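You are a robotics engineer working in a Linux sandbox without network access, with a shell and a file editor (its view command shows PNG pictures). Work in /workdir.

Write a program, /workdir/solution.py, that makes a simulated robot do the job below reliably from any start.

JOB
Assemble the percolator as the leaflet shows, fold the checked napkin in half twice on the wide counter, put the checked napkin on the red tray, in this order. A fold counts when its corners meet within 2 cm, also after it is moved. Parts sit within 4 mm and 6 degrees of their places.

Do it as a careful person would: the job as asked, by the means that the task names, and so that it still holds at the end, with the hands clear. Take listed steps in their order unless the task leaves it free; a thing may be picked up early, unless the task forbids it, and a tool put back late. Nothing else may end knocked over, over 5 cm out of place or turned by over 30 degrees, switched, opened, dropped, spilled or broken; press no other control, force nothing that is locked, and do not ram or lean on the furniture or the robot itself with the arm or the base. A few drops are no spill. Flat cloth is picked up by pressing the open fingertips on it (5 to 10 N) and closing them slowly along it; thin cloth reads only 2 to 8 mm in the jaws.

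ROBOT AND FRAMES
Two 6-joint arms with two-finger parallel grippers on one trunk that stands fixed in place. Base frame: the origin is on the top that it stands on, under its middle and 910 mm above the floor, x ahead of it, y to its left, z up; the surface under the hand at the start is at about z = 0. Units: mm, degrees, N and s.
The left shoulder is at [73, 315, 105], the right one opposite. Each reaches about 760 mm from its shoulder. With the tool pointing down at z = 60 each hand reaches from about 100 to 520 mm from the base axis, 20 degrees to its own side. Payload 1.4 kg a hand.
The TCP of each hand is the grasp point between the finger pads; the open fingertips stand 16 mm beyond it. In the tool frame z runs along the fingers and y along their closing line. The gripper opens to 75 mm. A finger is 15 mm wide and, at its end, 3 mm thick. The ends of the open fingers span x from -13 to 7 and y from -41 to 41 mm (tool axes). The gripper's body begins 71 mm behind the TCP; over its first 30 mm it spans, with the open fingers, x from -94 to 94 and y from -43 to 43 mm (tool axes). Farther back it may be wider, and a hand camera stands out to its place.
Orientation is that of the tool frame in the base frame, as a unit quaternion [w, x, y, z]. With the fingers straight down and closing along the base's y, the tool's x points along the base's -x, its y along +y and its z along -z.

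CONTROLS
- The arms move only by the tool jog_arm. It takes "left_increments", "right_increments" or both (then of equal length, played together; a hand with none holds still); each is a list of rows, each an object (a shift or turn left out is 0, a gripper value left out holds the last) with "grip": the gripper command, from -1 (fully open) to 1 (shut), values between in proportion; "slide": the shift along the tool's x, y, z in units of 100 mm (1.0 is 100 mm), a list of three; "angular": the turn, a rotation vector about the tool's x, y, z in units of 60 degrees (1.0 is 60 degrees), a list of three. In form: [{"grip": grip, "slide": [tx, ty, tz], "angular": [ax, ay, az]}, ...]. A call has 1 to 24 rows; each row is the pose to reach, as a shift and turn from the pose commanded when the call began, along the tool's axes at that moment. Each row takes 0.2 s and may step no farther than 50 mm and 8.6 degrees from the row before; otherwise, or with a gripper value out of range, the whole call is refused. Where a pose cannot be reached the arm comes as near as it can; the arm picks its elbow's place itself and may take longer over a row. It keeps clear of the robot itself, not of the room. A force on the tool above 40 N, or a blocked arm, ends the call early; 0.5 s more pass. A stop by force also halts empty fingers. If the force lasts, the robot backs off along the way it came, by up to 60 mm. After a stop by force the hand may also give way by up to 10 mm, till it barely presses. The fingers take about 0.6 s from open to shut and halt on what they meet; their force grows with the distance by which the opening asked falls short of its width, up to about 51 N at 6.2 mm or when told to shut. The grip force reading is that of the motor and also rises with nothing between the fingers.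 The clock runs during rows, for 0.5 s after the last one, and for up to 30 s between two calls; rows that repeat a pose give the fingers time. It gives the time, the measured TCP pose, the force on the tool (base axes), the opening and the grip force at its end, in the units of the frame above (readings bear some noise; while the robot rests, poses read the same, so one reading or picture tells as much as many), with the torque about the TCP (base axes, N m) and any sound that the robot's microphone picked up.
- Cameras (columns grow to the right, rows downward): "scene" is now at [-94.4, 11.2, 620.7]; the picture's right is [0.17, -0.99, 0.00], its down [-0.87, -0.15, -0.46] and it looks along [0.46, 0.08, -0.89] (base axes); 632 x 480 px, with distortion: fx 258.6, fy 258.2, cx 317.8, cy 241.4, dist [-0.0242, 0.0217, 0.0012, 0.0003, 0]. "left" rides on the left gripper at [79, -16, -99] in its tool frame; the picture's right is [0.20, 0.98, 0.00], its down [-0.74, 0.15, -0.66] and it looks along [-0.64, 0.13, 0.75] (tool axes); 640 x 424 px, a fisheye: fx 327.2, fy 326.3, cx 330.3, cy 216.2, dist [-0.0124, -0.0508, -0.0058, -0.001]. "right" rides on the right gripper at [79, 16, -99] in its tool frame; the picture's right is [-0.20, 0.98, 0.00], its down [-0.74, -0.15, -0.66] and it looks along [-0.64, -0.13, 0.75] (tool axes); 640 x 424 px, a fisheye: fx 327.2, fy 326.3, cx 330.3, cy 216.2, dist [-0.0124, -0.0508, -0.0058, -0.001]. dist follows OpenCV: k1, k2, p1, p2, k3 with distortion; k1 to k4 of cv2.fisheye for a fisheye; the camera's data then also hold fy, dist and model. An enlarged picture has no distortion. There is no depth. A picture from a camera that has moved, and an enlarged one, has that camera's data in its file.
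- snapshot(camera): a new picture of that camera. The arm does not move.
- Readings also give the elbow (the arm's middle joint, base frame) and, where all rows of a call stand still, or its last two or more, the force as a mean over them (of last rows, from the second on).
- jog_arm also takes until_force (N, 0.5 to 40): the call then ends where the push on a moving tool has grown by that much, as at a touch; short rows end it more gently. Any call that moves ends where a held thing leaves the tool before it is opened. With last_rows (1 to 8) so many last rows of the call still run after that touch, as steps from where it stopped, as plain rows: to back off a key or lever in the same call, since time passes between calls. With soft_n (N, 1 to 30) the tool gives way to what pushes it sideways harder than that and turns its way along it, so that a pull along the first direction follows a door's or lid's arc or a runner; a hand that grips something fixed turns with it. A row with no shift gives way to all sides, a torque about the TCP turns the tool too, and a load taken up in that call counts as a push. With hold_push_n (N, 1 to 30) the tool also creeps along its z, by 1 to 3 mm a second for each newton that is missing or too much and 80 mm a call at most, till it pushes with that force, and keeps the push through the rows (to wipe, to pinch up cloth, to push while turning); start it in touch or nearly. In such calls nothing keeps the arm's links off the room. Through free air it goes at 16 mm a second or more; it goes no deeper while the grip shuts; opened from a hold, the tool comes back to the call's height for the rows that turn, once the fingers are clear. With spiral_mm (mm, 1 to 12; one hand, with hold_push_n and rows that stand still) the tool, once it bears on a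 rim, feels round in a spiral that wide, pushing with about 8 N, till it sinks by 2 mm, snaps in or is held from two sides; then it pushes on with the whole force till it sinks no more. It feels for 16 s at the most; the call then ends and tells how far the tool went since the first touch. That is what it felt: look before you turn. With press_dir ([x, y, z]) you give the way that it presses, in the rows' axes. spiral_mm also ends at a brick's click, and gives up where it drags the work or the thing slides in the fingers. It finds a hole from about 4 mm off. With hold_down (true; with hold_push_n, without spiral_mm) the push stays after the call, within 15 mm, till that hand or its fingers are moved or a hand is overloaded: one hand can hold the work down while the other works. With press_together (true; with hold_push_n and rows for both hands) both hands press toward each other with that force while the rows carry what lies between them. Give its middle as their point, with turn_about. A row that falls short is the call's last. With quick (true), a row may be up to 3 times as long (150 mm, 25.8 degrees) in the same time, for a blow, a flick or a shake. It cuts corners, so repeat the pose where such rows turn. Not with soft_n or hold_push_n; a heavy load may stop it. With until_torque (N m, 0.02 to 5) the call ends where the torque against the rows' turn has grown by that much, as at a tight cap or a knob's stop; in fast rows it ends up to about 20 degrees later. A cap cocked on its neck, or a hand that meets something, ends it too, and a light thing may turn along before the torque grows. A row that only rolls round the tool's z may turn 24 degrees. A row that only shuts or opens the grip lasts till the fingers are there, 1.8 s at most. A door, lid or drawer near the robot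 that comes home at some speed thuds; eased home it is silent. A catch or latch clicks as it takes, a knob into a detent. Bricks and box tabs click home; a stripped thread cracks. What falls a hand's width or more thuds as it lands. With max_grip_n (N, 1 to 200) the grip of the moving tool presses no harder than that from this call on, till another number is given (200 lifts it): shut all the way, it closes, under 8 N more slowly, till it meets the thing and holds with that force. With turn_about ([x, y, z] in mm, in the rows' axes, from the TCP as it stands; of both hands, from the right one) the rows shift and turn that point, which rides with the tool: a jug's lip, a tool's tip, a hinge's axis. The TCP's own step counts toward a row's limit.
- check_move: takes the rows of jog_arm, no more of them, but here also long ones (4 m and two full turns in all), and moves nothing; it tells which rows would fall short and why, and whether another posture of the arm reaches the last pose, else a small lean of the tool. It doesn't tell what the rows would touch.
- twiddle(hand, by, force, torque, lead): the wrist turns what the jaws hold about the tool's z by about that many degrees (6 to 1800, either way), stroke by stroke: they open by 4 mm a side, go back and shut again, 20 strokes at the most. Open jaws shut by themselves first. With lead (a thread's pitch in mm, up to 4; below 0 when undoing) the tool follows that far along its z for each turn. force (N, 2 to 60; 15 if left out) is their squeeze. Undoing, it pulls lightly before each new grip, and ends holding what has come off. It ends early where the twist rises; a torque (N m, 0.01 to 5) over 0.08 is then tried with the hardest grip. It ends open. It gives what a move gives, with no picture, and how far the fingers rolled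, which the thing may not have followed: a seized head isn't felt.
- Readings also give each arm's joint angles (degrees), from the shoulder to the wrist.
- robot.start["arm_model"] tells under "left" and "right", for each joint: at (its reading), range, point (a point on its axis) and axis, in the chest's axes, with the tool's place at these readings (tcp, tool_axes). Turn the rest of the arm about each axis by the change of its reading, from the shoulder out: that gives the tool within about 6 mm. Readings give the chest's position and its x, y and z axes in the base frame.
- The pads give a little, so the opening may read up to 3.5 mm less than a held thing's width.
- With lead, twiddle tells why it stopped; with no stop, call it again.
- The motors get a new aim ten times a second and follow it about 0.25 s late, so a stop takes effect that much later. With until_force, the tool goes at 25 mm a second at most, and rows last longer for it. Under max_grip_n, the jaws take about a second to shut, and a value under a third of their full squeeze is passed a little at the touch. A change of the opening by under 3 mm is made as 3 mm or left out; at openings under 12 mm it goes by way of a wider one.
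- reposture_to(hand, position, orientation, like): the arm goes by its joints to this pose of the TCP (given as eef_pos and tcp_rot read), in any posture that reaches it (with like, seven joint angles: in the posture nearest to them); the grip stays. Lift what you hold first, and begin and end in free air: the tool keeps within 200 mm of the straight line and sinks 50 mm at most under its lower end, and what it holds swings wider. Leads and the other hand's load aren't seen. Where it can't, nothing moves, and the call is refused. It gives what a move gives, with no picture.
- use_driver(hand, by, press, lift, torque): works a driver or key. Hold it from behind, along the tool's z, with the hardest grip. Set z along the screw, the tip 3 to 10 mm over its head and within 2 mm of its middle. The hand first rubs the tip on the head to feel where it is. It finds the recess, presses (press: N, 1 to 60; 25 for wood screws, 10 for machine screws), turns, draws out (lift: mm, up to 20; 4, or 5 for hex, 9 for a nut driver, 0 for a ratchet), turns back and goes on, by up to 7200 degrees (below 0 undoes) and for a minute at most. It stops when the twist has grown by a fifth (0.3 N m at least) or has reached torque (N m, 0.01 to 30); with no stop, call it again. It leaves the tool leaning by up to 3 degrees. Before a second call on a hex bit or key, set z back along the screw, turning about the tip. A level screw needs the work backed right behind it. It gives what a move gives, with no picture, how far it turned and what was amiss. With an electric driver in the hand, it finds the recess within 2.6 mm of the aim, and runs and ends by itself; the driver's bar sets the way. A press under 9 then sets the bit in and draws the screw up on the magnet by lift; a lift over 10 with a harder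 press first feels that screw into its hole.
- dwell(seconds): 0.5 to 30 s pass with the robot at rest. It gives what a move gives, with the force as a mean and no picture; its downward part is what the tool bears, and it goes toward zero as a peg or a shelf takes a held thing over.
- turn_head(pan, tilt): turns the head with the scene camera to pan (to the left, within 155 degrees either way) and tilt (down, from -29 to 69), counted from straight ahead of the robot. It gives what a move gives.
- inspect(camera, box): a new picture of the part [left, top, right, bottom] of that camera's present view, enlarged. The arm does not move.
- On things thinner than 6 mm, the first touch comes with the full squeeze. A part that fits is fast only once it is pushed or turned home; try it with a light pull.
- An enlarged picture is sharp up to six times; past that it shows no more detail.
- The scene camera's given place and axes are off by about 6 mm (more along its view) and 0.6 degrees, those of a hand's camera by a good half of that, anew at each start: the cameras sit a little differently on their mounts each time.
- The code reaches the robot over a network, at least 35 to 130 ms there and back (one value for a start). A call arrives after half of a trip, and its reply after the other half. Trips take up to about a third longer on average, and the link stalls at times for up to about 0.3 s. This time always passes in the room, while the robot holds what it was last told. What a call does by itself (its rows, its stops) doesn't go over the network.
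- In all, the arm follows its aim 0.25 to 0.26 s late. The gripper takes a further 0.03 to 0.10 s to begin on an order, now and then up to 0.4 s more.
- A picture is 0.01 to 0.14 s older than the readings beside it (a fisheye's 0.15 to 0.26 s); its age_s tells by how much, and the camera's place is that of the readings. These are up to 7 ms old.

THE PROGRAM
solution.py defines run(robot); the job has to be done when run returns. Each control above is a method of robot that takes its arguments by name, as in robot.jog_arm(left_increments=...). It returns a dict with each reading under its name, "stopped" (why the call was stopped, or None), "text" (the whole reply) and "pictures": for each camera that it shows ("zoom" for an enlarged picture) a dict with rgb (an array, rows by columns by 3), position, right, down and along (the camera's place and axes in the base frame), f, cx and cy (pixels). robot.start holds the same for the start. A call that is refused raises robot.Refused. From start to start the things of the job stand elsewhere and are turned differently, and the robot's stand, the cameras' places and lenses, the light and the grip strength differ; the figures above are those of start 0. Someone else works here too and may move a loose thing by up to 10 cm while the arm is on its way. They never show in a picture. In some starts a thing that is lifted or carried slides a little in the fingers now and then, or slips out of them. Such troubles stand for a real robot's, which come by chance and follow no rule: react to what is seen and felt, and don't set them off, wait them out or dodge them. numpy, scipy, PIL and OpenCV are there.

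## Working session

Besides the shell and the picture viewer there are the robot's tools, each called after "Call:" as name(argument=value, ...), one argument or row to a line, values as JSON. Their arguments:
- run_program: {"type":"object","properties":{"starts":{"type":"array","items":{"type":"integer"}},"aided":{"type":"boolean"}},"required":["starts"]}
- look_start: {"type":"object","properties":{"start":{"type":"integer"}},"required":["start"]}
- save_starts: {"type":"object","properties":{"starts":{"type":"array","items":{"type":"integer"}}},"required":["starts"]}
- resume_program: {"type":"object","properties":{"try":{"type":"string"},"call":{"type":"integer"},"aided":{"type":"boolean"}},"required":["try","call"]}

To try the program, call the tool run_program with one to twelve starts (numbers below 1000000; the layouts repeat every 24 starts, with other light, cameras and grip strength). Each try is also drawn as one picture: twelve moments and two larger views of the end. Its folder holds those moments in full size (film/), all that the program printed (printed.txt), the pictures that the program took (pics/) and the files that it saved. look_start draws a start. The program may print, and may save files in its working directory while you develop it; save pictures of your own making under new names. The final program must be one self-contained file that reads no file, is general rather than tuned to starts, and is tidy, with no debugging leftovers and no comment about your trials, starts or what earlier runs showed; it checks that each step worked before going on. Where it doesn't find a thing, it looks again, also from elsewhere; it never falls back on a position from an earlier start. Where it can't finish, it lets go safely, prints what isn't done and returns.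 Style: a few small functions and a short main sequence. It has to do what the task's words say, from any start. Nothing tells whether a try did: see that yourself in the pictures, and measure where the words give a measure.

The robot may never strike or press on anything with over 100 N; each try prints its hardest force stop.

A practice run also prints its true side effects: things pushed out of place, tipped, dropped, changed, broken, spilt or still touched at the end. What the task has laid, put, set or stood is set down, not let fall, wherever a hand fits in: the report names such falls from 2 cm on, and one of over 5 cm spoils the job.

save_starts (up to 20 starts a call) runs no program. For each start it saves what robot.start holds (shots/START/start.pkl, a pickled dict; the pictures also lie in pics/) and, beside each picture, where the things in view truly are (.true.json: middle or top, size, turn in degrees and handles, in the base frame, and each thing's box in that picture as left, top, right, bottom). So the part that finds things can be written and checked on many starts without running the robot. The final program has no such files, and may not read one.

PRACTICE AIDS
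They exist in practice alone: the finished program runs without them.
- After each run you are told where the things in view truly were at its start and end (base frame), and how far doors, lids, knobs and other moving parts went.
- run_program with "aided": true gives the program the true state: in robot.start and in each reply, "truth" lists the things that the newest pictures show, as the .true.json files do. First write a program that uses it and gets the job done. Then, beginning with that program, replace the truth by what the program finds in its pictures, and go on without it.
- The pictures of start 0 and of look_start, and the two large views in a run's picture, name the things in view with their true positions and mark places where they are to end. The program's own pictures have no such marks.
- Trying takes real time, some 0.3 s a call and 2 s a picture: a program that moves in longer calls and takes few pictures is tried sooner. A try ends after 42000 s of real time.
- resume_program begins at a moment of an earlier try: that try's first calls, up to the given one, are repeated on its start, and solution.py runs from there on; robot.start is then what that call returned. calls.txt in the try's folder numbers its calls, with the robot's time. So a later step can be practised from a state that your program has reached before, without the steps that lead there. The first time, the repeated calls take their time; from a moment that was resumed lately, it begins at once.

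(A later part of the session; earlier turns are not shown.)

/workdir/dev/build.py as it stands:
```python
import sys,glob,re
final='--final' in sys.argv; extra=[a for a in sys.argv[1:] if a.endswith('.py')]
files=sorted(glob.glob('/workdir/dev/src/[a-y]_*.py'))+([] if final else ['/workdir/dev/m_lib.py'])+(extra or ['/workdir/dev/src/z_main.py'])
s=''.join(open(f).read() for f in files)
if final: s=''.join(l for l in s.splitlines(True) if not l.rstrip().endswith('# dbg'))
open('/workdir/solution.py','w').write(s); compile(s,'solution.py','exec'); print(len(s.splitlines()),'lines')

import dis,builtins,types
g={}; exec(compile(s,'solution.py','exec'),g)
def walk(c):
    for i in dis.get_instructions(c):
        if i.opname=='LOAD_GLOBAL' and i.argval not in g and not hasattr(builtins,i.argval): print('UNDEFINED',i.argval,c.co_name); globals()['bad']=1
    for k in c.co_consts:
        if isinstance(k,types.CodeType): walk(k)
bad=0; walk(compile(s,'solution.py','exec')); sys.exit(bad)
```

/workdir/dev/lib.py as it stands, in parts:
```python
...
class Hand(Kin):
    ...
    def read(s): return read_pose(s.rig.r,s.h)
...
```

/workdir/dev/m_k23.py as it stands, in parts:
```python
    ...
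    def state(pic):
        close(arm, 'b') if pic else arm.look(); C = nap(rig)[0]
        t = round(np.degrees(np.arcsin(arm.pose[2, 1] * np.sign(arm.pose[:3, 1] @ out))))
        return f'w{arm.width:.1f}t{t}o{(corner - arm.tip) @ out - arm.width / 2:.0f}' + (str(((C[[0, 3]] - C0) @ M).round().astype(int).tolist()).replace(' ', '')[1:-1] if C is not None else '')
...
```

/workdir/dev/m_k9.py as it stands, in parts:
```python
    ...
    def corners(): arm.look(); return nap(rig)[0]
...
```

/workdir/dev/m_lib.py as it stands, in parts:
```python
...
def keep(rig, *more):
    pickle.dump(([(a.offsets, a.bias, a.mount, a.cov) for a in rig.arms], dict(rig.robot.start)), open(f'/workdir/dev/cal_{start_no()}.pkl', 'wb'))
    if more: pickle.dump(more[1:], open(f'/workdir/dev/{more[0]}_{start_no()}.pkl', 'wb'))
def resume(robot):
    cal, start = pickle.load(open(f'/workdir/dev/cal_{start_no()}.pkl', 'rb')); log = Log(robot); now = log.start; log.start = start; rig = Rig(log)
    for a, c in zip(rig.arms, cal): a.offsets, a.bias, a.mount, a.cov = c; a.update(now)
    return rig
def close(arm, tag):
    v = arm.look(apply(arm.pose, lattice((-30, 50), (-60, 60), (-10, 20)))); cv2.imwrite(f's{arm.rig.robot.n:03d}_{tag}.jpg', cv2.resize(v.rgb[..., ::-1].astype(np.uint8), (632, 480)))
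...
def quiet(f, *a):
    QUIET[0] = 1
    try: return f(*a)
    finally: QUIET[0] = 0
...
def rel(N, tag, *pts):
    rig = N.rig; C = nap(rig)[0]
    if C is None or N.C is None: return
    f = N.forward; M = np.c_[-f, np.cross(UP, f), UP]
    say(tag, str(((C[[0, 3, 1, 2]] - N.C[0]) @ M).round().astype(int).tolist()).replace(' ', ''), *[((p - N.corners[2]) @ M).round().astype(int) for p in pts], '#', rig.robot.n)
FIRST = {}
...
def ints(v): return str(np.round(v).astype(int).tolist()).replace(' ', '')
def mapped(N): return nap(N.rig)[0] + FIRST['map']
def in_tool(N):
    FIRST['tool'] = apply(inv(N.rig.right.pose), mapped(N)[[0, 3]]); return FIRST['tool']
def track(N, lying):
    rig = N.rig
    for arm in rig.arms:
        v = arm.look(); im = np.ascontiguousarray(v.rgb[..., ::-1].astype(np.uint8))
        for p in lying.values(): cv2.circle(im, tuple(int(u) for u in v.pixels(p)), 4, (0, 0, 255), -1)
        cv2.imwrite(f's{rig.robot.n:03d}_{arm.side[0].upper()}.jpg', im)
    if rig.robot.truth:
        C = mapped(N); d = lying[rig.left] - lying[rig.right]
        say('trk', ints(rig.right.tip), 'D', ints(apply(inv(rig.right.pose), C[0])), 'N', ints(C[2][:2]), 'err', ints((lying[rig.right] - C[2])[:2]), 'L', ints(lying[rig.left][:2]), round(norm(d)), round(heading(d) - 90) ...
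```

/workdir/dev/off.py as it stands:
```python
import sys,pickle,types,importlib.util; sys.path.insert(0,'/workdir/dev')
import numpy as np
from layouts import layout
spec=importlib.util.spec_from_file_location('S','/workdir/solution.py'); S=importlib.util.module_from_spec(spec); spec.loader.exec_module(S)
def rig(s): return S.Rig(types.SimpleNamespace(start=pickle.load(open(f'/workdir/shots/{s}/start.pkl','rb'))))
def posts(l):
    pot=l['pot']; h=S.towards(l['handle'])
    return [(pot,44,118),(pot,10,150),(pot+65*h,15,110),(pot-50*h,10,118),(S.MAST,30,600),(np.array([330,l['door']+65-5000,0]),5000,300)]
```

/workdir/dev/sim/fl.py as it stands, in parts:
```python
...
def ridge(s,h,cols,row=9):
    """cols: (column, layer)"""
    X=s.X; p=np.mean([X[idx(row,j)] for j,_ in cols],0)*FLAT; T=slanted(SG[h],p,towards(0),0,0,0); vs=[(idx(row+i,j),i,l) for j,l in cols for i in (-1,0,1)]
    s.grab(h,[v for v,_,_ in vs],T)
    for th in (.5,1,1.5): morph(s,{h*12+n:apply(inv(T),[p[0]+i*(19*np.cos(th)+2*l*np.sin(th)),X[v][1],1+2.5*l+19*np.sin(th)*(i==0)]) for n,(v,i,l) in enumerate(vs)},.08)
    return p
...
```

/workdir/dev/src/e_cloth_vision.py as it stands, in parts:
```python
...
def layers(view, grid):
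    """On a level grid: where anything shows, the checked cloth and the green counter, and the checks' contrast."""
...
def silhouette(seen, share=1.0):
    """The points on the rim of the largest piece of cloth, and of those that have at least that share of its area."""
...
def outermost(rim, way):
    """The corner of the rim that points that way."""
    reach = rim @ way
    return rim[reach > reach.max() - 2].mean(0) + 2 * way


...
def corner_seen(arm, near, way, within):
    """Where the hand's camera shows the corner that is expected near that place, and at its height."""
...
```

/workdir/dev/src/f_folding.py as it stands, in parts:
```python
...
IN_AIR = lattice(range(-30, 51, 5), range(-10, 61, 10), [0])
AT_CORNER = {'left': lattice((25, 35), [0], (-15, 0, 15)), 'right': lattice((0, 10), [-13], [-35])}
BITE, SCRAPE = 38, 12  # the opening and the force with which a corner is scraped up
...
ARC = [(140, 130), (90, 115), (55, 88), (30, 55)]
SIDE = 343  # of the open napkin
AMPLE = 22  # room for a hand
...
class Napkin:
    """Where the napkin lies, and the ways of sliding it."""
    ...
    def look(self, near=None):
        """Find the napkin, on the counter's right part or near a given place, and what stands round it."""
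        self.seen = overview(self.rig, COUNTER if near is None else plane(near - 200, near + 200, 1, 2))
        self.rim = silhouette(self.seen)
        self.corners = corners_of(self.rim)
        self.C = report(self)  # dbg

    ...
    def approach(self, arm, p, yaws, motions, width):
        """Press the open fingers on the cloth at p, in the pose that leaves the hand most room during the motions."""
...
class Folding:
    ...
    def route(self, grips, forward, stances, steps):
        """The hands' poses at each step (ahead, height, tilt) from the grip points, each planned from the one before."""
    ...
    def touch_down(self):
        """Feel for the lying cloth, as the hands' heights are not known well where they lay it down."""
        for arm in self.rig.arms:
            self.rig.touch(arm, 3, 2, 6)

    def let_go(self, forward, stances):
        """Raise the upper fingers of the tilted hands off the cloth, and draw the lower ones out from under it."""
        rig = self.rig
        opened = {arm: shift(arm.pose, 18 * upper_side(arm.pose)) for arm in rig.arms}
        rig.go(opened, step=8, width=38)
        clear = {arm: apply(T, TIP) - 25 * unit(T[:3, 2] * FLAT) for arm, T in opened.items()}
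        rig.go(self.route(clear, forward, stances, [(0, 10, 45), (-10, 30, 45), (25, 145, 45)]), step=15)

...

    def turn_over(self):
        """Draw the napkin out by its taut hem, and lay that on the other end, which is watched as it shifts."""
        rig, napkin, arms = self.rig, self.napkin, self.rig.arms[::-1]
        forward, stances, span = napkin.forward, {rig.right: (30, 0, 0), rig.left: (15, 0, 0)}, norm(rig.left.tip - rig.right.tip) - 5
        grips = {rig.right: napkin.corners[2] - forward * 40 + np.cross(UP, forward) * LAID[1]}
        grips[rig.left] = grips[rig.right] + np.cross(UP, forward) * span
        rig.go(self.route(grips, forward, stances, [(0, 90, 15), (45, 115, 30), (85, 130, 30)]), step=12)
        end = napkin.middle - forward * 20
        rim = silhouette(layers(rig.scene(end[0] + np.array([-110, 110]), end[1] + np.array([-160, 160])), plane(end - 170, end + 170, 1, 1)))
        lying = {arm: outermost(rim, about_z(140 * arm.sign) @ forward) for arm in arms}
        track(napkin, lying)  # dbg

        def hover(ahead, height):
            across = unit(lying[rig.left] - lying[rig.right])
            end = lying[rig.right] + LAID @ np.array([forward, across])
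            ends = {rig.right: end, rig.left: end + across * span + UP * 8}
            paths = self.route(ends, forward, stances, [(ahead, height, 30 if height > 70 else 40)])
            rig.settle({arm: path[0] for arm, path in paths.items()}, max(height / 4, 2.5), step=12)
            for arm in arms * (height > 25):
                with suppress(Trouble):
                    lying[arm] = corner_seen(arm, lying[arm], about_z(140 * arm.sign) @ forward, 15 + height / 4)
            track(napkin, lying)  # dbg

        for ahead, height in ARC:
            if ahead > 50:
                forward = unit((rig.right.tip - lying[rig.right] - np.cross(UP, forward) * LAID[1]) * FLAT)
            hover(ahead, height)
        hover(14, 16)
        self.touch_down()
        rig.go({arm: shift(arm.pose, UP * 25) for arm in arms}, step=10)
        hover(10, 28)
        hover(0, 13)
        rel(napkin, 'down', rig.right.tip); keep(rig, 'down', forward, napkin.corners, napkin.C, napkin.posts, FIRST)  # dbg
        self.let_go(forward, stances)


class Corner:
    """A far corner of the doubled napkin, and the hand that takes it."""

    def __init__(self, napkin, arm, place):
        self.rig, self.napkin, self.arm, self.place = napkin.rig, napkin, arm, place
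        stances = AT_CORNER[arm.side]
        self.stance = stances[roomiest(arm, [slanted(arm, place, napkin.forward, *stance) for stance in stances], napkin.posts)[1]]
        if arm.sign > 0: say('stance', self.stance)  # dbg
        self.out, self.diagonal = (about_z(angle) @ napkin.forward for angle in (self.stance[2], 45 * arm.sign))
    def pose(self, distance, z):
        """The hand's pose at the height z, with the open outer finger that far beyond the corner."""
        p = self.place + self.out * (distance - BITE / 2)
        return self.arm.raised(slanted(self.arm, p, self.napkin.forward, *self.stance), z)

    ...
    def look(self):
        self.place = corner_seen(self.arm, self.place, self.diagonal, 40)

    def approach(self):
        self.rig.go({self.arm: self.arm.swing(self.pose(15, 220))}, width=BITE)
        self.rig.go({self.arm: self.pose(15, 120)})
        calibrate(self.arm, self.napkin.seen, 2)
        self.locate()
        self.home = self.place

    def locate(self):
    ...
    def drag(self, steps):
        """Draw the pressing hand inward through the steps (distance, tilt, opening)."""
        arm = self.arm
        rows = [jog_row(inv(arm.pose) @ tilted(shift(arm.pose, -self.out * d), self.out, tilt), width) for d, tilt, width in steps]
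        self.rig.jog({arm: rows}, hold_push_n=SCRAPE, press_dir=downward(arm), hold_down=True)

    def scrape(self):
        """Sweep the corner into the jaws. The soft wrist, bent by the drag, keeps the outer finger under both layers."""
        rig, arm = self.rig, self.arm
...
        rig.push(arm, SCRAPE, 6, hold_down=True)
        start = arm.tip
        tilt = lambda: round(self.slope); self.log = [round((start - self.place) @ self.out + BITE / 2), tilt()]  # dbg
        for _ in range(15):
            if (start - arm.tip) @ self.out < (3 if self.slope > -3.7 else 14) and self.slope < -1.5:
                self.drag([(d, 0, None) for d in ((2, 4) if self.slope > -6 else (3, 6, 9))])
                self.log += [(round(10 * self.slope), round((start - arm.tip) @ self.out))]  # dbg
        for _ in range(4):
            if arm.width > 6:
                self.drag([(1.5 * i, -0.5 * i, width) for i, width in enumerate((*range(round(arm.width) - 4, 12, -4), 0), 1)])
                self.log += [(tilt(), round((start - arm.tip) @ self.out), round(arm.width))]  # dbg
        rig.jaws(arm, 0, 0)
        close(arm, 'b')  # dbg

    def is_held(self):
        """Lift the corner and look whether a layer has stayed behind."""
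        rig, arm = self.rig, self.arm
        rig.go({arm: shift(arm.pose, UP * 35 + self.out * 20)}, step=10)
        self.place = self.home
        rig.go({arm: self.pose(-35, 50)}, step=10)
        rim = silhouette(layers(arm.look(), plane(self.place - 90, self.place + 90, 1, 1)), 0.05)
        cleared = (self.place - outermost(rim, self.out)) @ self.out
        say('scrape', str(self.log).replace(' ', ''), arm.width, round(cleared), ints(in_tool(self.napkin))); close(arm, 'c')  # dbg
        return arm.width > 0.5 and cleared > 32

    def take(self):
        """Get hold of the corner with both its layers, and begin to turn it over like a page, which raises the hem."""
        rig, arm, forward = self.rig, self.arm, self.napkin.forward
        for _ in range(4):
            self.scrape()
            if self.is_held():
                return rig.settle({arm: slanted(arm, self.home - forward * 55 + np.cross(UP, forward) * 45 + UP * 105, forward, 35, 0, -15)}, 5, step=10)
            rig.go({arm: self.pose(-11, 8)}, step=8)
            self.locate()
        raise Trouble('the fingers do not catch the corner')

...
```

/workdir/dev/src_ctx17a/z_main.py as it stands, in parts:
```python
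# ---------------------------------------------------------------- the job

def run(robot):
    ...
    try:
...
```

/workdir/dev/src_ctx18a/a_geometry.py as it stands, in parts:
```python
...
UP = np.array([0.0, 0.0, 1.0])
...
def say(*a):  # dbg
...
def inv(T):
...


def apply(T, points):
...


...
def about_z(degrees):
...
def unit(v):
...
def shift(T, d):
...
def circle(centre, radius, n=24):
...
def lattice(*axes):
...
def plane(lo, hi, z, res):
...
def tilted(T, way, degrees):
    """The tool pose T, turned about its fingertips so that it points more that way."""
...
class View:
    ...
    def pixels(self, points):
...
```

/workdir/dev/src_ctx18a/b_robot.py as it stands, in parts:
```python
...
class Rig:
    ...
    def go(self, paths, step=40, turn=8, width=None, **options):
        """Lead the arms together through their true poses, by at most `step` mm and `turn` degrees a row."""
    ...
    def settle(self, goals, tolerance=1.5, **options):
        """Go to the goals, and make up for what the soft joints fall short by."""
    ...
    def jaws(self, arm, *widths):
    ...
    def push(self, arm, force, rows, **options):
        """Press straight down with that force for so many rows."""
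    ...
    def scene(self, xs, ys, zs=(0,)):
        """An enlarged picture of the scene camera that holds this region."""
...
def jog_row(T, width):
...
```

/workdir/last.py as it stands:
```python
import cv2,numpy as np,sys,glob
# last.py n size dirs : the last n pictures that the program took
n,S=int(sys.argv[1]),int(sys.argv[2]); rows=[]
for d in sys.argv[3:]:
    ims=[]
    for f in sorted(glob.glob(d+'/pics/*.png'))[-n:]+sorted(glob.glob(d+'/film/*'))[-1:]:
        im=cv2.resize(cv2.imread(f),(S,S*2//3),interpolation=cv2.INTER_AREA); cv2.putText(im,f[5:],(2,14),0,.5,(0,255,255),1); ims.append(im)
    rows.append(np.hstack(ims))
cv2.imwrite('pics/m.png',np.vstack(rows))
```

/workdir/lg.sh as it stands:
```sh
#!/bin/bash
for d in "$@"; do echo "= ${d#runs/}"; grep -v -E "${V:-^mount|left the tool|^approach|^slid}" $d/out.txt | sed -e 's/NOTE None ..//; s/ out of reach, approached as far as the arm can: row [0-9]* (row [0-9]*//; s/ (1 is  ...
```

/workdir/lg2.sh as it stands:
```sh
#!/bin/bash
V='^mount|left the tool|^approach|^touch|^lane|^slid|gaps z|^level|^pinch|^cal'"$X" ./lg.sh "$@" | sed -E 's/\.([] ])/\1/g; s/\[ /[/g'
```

View /workdir/pics/m.png

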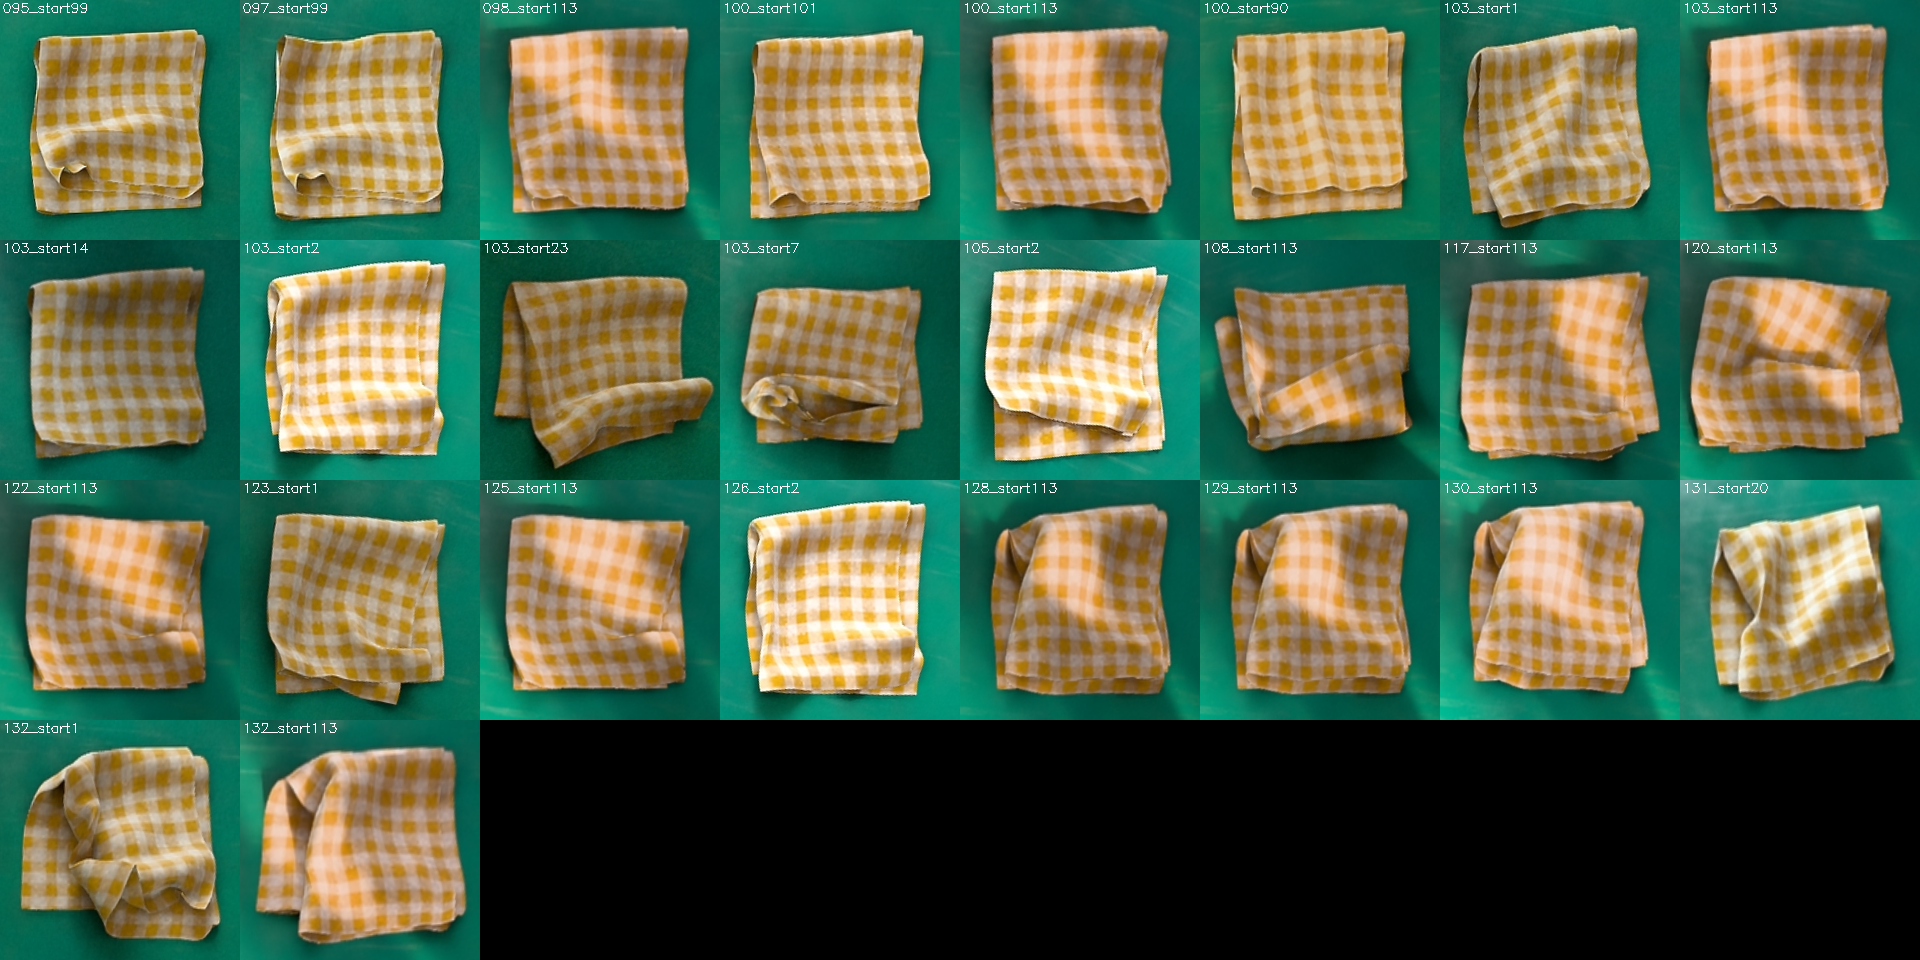

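```bash
cd /workdir
cat > dev/m_k33.py <<'E'
def trial(napkin, swing, inset, bite, tilt, force, gap0=6, lift=0):
    global BITE, SCRAPE
    BITE, SCRAPE = bite, force
    rig, arm = napkin.rig, napkin.rig.right
    AT_CORNER['right'] = lattice([0], [tilt], [swing]); c = Corner(napkin, arm, napkin.corners[2]); c.approach()
    side = np.cross(UP, c.out) * inset
    rig.settle({arm: shift(c.pose(gap0, 8), side)}, step=10)
    rig.push(arm, SCRAPE, 6, hold_down=True)
    start = arm.tip; log = []; note = lambda: log.append((round(10 * c.slope), round((start - arm.tip) @ c.out), round(arm.width)))
    for _ in range(15):
        before = c.slope
        c.drag([(d, 0, None) for d in ((2, 4) if c.slope > -5 else (3, 6, 9))])
        if c.slope > -4: note()
        if c.slope - before < 0.4 or c.slope > -1: break
    close(arm, 'b'); log.append('|')
    for k in range(6):
        if arm.width < 6: break
        w = round(arm.width)
        c.drag([(1.0 * i, 0, x if x > 11 else 0) for i, x in enumerate((w - 4, w - 8, w - 12), 1)]); note(); close(arm, 'b')
    rig.jaws(arm, 0, 0); c.log = log; c.is_held()
def run(robot):
    rig = resume(robot); napkin = Napkin(rig); quiet(napkin.look); napkin.posts = []; rig.on_cloth = True
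    try: trial(napkin, **eval(open('/workdir/dev/par.txt').read()))
    except Trouble as t: say('FAILED', t)
E
echo "dict(swing=-5,inset=11,bite=54,tilt=-10,force=12)" > dev/par.txt; python3 dev/build.py dev/m_k33.py
```

```text
1663 lines
```

Call:
resume_program(
  try="132_start16",
  call=127,
  aided=true,
)

```text
start 16: the program ran to its end; ended at 220 s after 38 calls; force stops 0; side effects: gingham napkin is still touched; picture: runs/133_start16/film.png
truly, at the start (base frame, mm): percolator middle [419.0, 35.0, 58.0], turned -173.0 degrees; pump stem middle [414.0, 209.0, 56.0], turned -82.0 degrees; coil spring middle [350.0, 265.0, 12.0], turned -82.0 degrees; coffee strainer middle [403.0, 335.0, 22.0], turned -82.0 degrees; spreader disc middle [272.0, 317.0, 10.0], turned -82.0 degrees; percolator lid middle [296.0, 195.0, 24.0], turned -82.0 degrees; checked napkin middle [323.0, -234.0, 0.0], its own corners [[143.0, -59.0, 1.0], [152.0, -402.0, 1.0], [494.0, -401.0, 1.0], [485.0, -58.0, 1.0]], 100% lying open; wide counter top [350.0, -30.0, 0.0], turned -90.0 degrees; red tray top [346.0, 261.0, 4.0], turned -82.0 degrees; red tray middle [346.0, 261.0, 6.0], turned -82.0 degrees; microwave door middle [431.0, -593.0, 144.0], turned to 0.0 degrees (shut 0.0, open 100.0); percolator leaflet middle [646.0, 113.0, 133.0], turned -83.0 degrees; microwave time dial middle [186.0, -568.0, 149.0], turned to 0.0 degrees (shut 0.0, open 330.0); microwave stop button middle [208.0, -577.0, 47.0], slid to -0.0 (shut 0.0, open 2.0); splint basket middle [580.0, 580.0, 43.0], turned -180.0 degrees; microwave start button middle [164.0, -577.0, 47.0], slid to -0.0 (shut 0.0, open 2.0)
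truly, at the end (base frame, mm): percolator middle [419.0, 35.0, 58.0], turned -173.0 degrees; pump stem middle [414.0, 209.0, 56.0], turned -82.0 degrees; coil spring middle [350.0, 265.0, 12.0], turned -82.0 degrees; coffee strainer middle [403.0, 335.0, 22.0], turned -82.0 degrees; spreader disc middle [272.0, 317.0, 10.0], turned -82.0 degrees; percolator lid middle [296.0, 195.0, 24.0], turned -82.0 degrees; checked napkin middle [294.0, -261.0, 9.0], its own corners [[434.0, -287.0, 41.0], [171.0, -395.0, 1.0], [166.0, -391.0, 2.0], [434.0, -281.0, 46.0]], 48% lying open; wide counter top [350.0, -30.0, 0.0], turned -90.0 degrees; red tray top [346.0, 261.0, 4.0], turned -82.0 degrees; microwave door middle [431.0, -593.0, 144.0], turned to 0.0 degrees (shut 0.0, open 100.0); microwave stop button middle [208.0, -577.0, 47.0], slid to -0.0 (shut 0.0, open 2.0); red tray middle [346.0, 261.0, 6.0], turned -82.0 degrees; microwave time dial middle [186.0, -568.0, 149.0], turned to 0.0 degrees (shut 0.0, open 330.0); microwave start button middle [164.0, -577.0, 47.0], slid to -0.0 (shut 0.0, open 2.0); percolator leaflet middle [646.0, 113.0, 133.0], turned -83.0 degrees
truly, parts that move: microwave door turns from 0 (shut) to 100 (open) degrees: 0 at the start, 0 to 0 on the way, 0 at the end; microwave time dial turns from 0 (shut) to 330 (open) degrees: 0 at the start, 0 to 0 on the way, 0 at the end; microwave stop button slides from 0 (shut) to 2 (open) mm: -0 at the start, -0 to -0 on the way, -0 at the end; microwave start button slides from 0 (shut) to 2 (open) mm: -0 at the start, -0 to -0 on the way, -0 at the end; microwave turntable turns from 0 (shut) to 90 (open) degrees: 0 at the start, 0 to 0 on the way, 0 at the end; toaster cancel button slides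 from 0 (shut) to 2 (open) mm: -0 at the start, -0 to -0 on the way, -0 at the end; back bar stool seat turns from -90 (shut) to 90 (open) degrees: 0 at the start, 0 to 0 on the way, 0 at the end
```

```bash
cd /workdir; ./lg2.sh runs/133*; python3 tags.py "b:0 b:1 b:2 b:3 b:4 c" 300 runs/133*
```

```text
= 133_start16
FAILED the napkin is not in sight
```

View /workdir/pics/m.png

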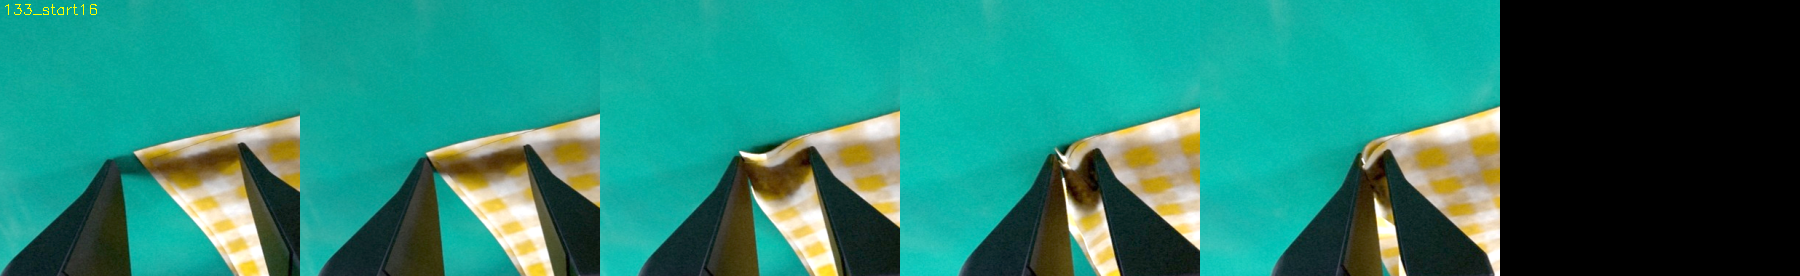

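```bash
cd /workdir
cp -r dev/src dev/src_ctx18b; python3 - <<'E'
p='dev/src/f_folding.py'; s=open(p).read()
s=s.replace("'left': lattice((25, 35), [0], (-15, 0, 15)), 'right': lattice((0, 10), [-13], [-35])}","'left': np.array([(25, 0, -15), (35, 0, -15), (25, 0, -3), (35, 0, -3)]), 'right': lattice((0, 10), [-10], [-5])}")
s=s.replace("BITE, SCRAPE = 38, 12","BITE, SCRAPE = 54, 12")
s=s.replace('''LAID = (26, 3)  # how far the right fingertips stop short of the lying corner, and inside it
ARC = [(140, 130), (90, 115), (55, 88), (30, 55)]
''','''FLAP = {'right': 110, 'left': 134}  # the lengths from the second crease to the fingertips
INSET = {'right': 11, 'left': 135}  # the distances from the open long side to the fingertips
''')
a=s.index("    def turn_over(self):"); b=s.index("class Corner:")
s=s[:a]+'''    def turn_over(self):
        """Draw the napkin out by its taut hem, and lay that on the other end, which is watched as it shifts."""
        rig, napkin, arms = self.rig, self.napkin, self.rig.arms[::-1]
        forward, stances = napkin.forward, {rig.right: (30, 0, 0), rig.left: (15, 0, 0)}
        left = np.cross(UP, forward)
        grips = {arm: napkin.corners[2] + left * INSET[arm.side] + unit(forward + UP) * (FLAP[arm.side] - 122) for arm in arms}
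        rig.go(self.route(grips, forward, stances, [(-45, 85, 15), (-10, 115, 30), (25, 125, 30)]), step=12)
        end = napkin.middle - forward * 20
        rim = silhouette(layers(rig.scene(end[0] + np.array([-110, 110]), end[1] + np.array([-160, 160])), plane(end - 170, end + 170, 1, 1)))
        way = about_z(-140) @ forward
        lying = outermost(rim, way)
        track(napkin, lying)  # dbg

        def hover(angle):
            spoke = UP * np.sin(np.radians(angle)) - forward * np.cos(np.radians(angle))
            tips = {arm: lying + forward * 160 + left * INSET[arm.side] + spoke * FLAP[arm.side] + UP * (17 + 4 * arm.sign) for arm in arms}
            paths = self.route(tips, forward, stances, [(0, 0, 30 if angle > 30 else 40)])
            rig.settle({arm: path[0] for arm, path in paths.items()}, max(angle / 2, 2.5), step=12)

        for angle in (90, 62, 38, 18, 2, 7):
            hover(angle)
            if angle < 5:
                self.touch_down()
                rig.go({arm: shift(arm.pose, UP * 25) for arm in arms}, step=10)
            else:
                with suppress(Trouble):
                    lying = corner_seen(rig.right, lying, way, 20 + angle / 4)
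            track(napkin, lying)  # dbg
        hover(0)
        rel(napkin, 'down', rig.right.tip); lengths(napkin, lying); keep(rig, 'down', forward, napkin.corners, napkin.C, napkin.posts, FIRST)  # dbg
        self.let_go(forward, stances)


'''+s[b:]
a=s.index("    def scrape(self):"); b=s.index("    def take(self):")
s=s[:a]+'''    def scrape(self):
        """Push the hem up into a ridge. The soft wrist, bent by the drag, keeps the outer finger on the counter."""
        rig, arm = self.rig, self.arm
        rig.settle({arm: self.pose(6, 8)}, step=10)
        rig.push(arm, SCRAPE, 6, hold_down=True)
        start = arm.tip; self.log = []; note = lambda: self.log.append((round(10 * self.slope), round((start - arm.tip) @ self.out)))  # dbg
        for _ in range(15):
            before = self.slope
            self.drag([(d, None) for d in ((2, 4) if before > -5 else (3, 6, 9))])
            if self.slope < before + 0.4 or self.slope > -1:
                break
        note()  # dbg
        for _ in range(4):
            if arm.width > 6:
                self.drag(enumerate((*range(round(arm.width) - 4, 11, -4), 0), 1))
        rig.jaws(arm, 0, 0)
        note(); close(arm, 'b')  # dbg

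    def is_held(self):
        """Lift the corner and look whether a layer has stayed behind."""
        rig, arm = self.rig, self.arm
        rig.go({arm: shift(arm.pose, UP * 35 + self.out * 10)}, step=10)
        rig.go({arm: self.pose(-35, 50)}, step=10)
        seen = layers(arm.look(), plane(self.place - 60, self.place + 60, 1, 1))
        behind = np.sum(seen.cloth & ((self.place - seen.grid) @ self.out < 35))
        say('scrape', str(self.log).replace(' ', ''), arm.width, behind, ints(in_tool(self.napkin))); close(arm, 'c')  # dbg
        return arm.width > 0.5 and behind < 100

'''+s[b:]
s=s.replace('''(distance, tilt, opening)."""
        arm = self.arm
        rows = [jog_row(inv(arm.pose) @ tilted(shift(arm.pose, -self.out * d), self.out, tilt), width) for d, tilt, width in steps]''','''(distance, opening)."""
        arm = self.arm
        rows = [jog_row(inv(arm.pose) @ shift(arm.pose, -self.out * d), width) for d, width in steps]''')
s=s.replace("p = self.place + self.out * (distance - BITE / 2)","p = self.place + self.out * (distance - BITE / 2) + np.cross(UP, self.out) * INSET['right']")
s=s.replace("rig.go({arm: self.pose(-11, 8)}, step=8)","rig.go({arm: self.pose(-18, 8)}, step=8)")
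s=s.replace("self.home - forward * 55 + np.cross(UP, forward) * 45 + UP * 105","self.place - forward * 70 + np.cross(UP, forward) * 45 + UP * 95")
s=s.replace("        self.home = self.place\n","")
s=s.replace("        rig.go(opened, step=8, width=38)\n","        rig.go(opened, step=8, width=38)\n        close(rig.right, 'e')  # dbg\n")
open(p,'w').write(s)
p='dev/m_lib.py'; s=open(p).read()
a=s.index("def track(N, lying):")
s=s[:a]+'''def track(N, p):
    rig = N.rig
    for arm in rig.arms:
        v = arm.look(); im = np.ascontiguousarray(v.rgb[..., ::-1].astype(np.uint8))
        cv2.circle(im, tuple(int(u) for u in v.pixels(p)), 4, (0, 0, 255), -1)
        cv2.imwrite(f's{rig.robot.n:03d}_{arm.side[0].upper()}.jpg', im)
    if rig.robot.truth:
        C = mapped(N); say('trk', ints(rig.right.tip), 'D', ints(apply(inv(rig.right.pose), C[0])), 'N', ints(C[2][:2]), 'err', ints((p - C[2])[:2]))
def lengths(N, p):
    rig = N.rig; f = N.forward; left = np.cross(UP, f); m = p + f * 85 + left * 80; v = rig.scene(m[0] + np.array([-130, 130]), m[1] + np.array([-150, 150]))
    cv2.imwrite(f's{rig.robot.n:03d}_l.jpg', cv2.resize(v.rgb[..., ::-1].astype(np.uint8), (632, 480)))
    rim = silhouette(layers(v, plane(m - 150, m + 150, 1, 1)), 0.1) - p
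    say('len', *[round(max(rim[np.abs(rim @ left - y) < 22] @ f, default=0)) for y in (22, 80, 140)])
'''
open(p,'w').write(s)
E
python3 dev/build.py dev/m_k26.py; cp dev/cal_16.pkl dev/cal_16_pre2.pkl; cp dev/cal_7.pkl dev/cal_7_pre2.pkl; python3 last.py 1 500 runs/133*
```

```text
1649 lines
```

View /workdir/pics/m.png

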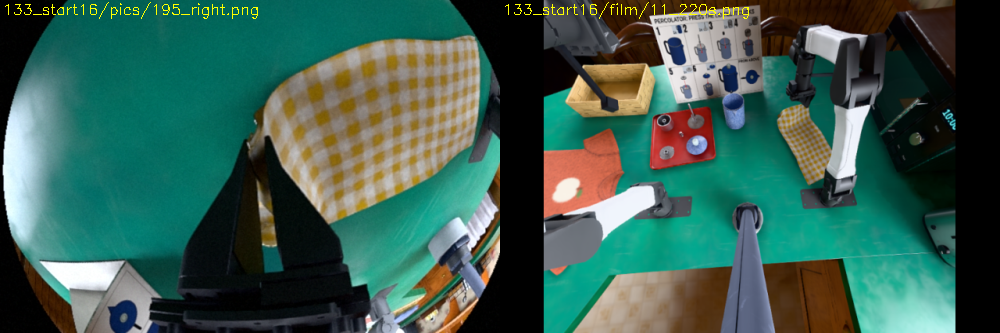

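Call:
resume_program(
  try="132_start16",
  call=127,
  aided=true,
)

```text
start 16: the program ran to its end; ended at 271 s after 69 calls; force stops 1, the hardest at 169 N; side effects: none; picture: runs/134_start16/film.png
truly, at the start (base frame, mm): percolator middle [419.0, 35.0, 58.0], turned -173.0 degrees; pump stem middle [414.0, 209.0, 56.0], turned -82.0 degrees; coil spring middle [350.0, 265.0, 12.0], turned -82.0 degrees; coffee strainer middle [403.0, 335.0, 22.0], turned -82.0 degrees; spreader disc middle [272.0, 317.0, 10.0], turned -82.0 degrees; percolator lid middle [296.0, 195.0, 24.0], turned -82.0 degrees; checked napkin middle [323.0, -234.0, 0.0], its own corners [[143.0, -59.0, 1.0], [152.0, -402.0, 1.0], [494.0, -401.0, 1.0], [485.0, -58.0, 1.0]], 100% lying open; wide counter top [350.0, -30.0, 0.0], turned -90.0 degrees; red tray top [346.0, 261.0, 4.0], turned -82.0 degrees; red tray middle [346.0, 261.0, 6.0], turned -82.0 degrees; microwave door middle [431.0, -593.0, 144.0], turned to 0.0 degrees (shut 0.0, open 100.0); percolator leaflet middle [646.0, 113.0, 133.0], turned -83.0 degrees; microwave time dial middle [186.0, -568.0, 149.0], turned to 0.0 degrees (shut 0.0, open 330.0); microwave stop button middle [208.0, -577.0, 47.0], slid to -0.0 (shut 0.0, open 2.0); splint basket middle [580.0, 580.0, 43.0], turned -180.0 degrees; microwave start button middle [164.0, -577.0, 47.0], slid to -0.0 (shut 0.0, open 2.0)
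truly, at the end (base frame, mm): percolator middle [357.0, 65.0, 58.0], turned -176.0 degrees; pump stem middle [414.0, 209.0, 56.0], turned -82.0 degrees; coffee strainer middle [403.0, 335.0, 22.0], turned -82.0 degrees; percolator lid middle [296.0, 195.0, 24.0], turned -82.0 degrees; checked napkin middle [308.0, -147.0, 2.0], its own corners [[489.0, -216.0, 1.0], [149.0, -240.0, 1.0], [145.0, -234.0, 2.0], [483.0, -210.0, 2.0]], 50% lying open; wide counter top [350.0, -30.0, 0.0], turned -90.0 degrees; red tray middle [346.0, 261.0, 6.0], turned -82.0 degrees; percolator leaflet middle [646.0, 113.0, 133.0], turned -83.0 degrees; microwave time dial middle [186.0, -568.0, 149.0], turned to 0.0 degrees (shut 0.0, open 330.0); microwave door middle [431.0, -593.0, 144.0], turned to 0.0 degrees (shut 0.0, open 100.0); microwave stop button middle [208.0, -577.0, 47.0], slid to -0.0 (shut 0.0, open 2.0)
truly, parts that move: microwave door turns from 0 (shut) to 100 (open) degrees: 0 at the start, 0 to 0 on the way, 0 at the end; microwave time dial turns from 0 (shut) to 330 (open) degrees: 0 at the start, 0 to 0 on the way, 0 at the end; microwave stop button slides from 0 (shut) to 2 (open) mm: -0 at the start, -0 to -0 on the way, -0 at the end; microwave start button slides from 0 (shut) to 2 (open) mm: -0 at the start, -0 to -0 on the way, -0 at the end
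```

```bash
cd /workdir; X='|^arr' ./lg2.sh runs/134*; python3 tags.py "b a:0 d:0 d:1 R:0 R:2 R:4 R:6 L:2 l e z" 320 runs/134*
```

```text
= 134_start16
look [313 -154] -5 [339 153] gaps 9 7 [[-4,6],[-6,7]] z 23 # 35
look [311 -148] 1 [336 152] gaps 9 7 [[-4,6],[-6,6]] z 23 # 60
stance [35 0 -15]
NOTE stopped in row 8 (left hand): the force on the tool passed its limit at 169 N (the readings are from after the stop); the com
FAILED stopped in row 8 (left hand): the force on the tool passed its limit at 169 N (the readings are from after the stop); the c
```

View /workdir/pics/m.png

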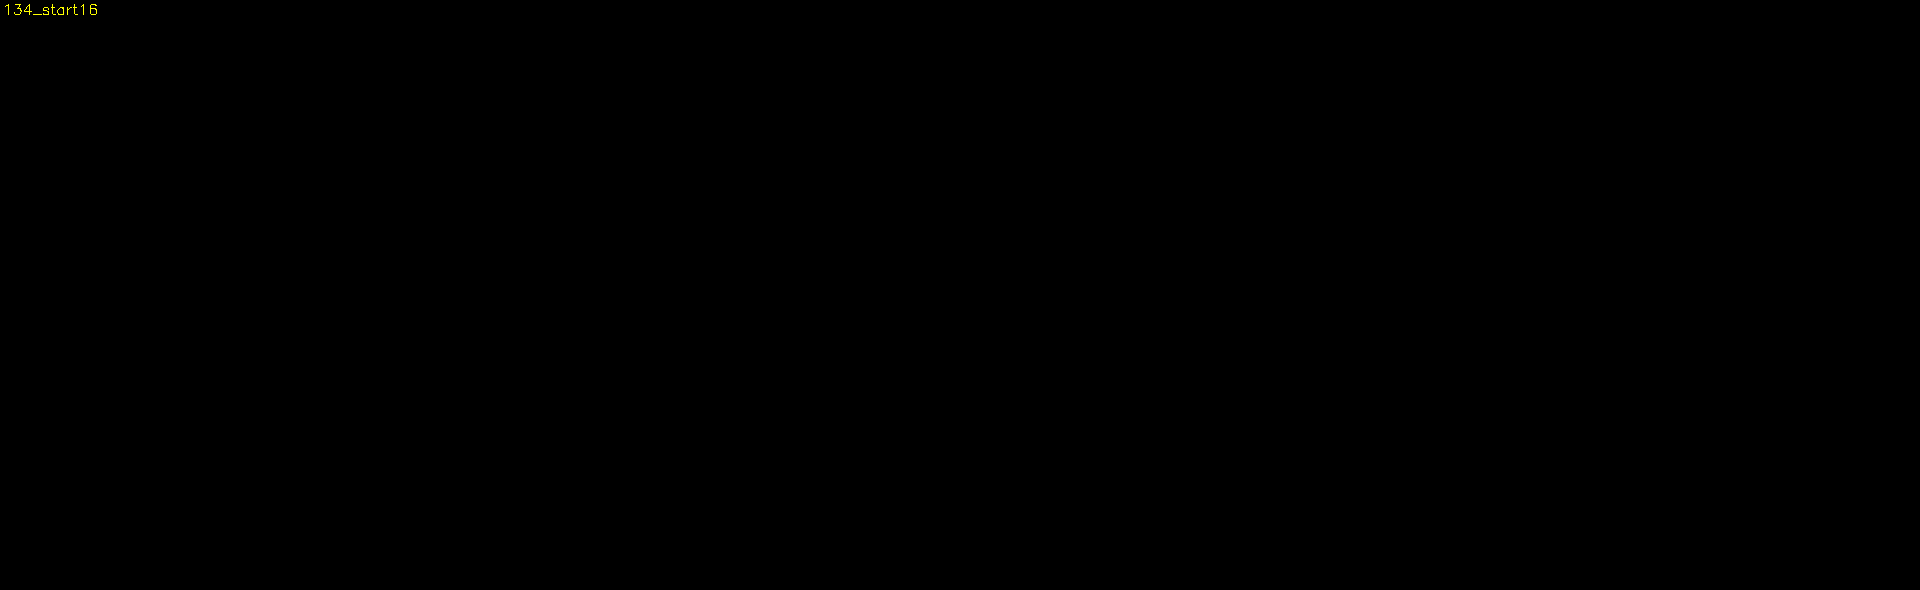

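```bash
cd /workdir && ls && wc -l dev/src/*.py && ls runs | tail -5 && cat runs/134*/out.txt | cut -c1-220 | head -40
```

```text
crop.py
dev
f2.sh
flipm.py
last.py
layouts.txt
lg.sh
lg2.sh
montage.py
pics
ridge.py
runs
see.sh
sh.py
shots
show.sh
solution.py
start0
tags.py
  198 dev/src/a_geometry.py
  272 dev/src/b_robot.py
  168 dev/src/c_parts.py
  245 dev/src/d_assembly.py
  136 dev/src/e_cloth_vision.py
  421 dev/src/f_folding.py
  114 dev/src/g_delivery.py
   24 dev/src/z_main.py
 1578 total
132_start16
132_start2
132_start7
133_start16
134_start16
arr 297 -259 19 -37 > 310 -150 0 -14
approach right [ 297.4 -258.6] 308.96 0 60.20
touch right -0.99
slid [ 15. 109. -24.] 9
look [ 313. -154.] -5 [339. 153.] gaps 9 7 [[-4,6],[-6,7]] z 23 # 35
arr 313 -154 -5 -31 > 310 -150 0 -14
approach right [ 313.1 -153.6] 85.40 0 71.00
touch right 0.44
slid [1. 4. 9.] 11
look [ 311. -148.] 1 [336. 152.] gaps 9 7 [[-4,6],[-6,6]] z 23 # 60
arr 311 -148 1 -15 > 310 -150 0 -14
stance [ 35 0 -15]
NOTE stopped in row 8 (left hand): the force on the tool passed its limit at 169 N (the readings are from after the stop); the commande []
FAILED stopped in row 8 (left hand): the force on the tool passed its limit at 169 N (the readings are from after the stop); the commanded pose is now the measured one
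```

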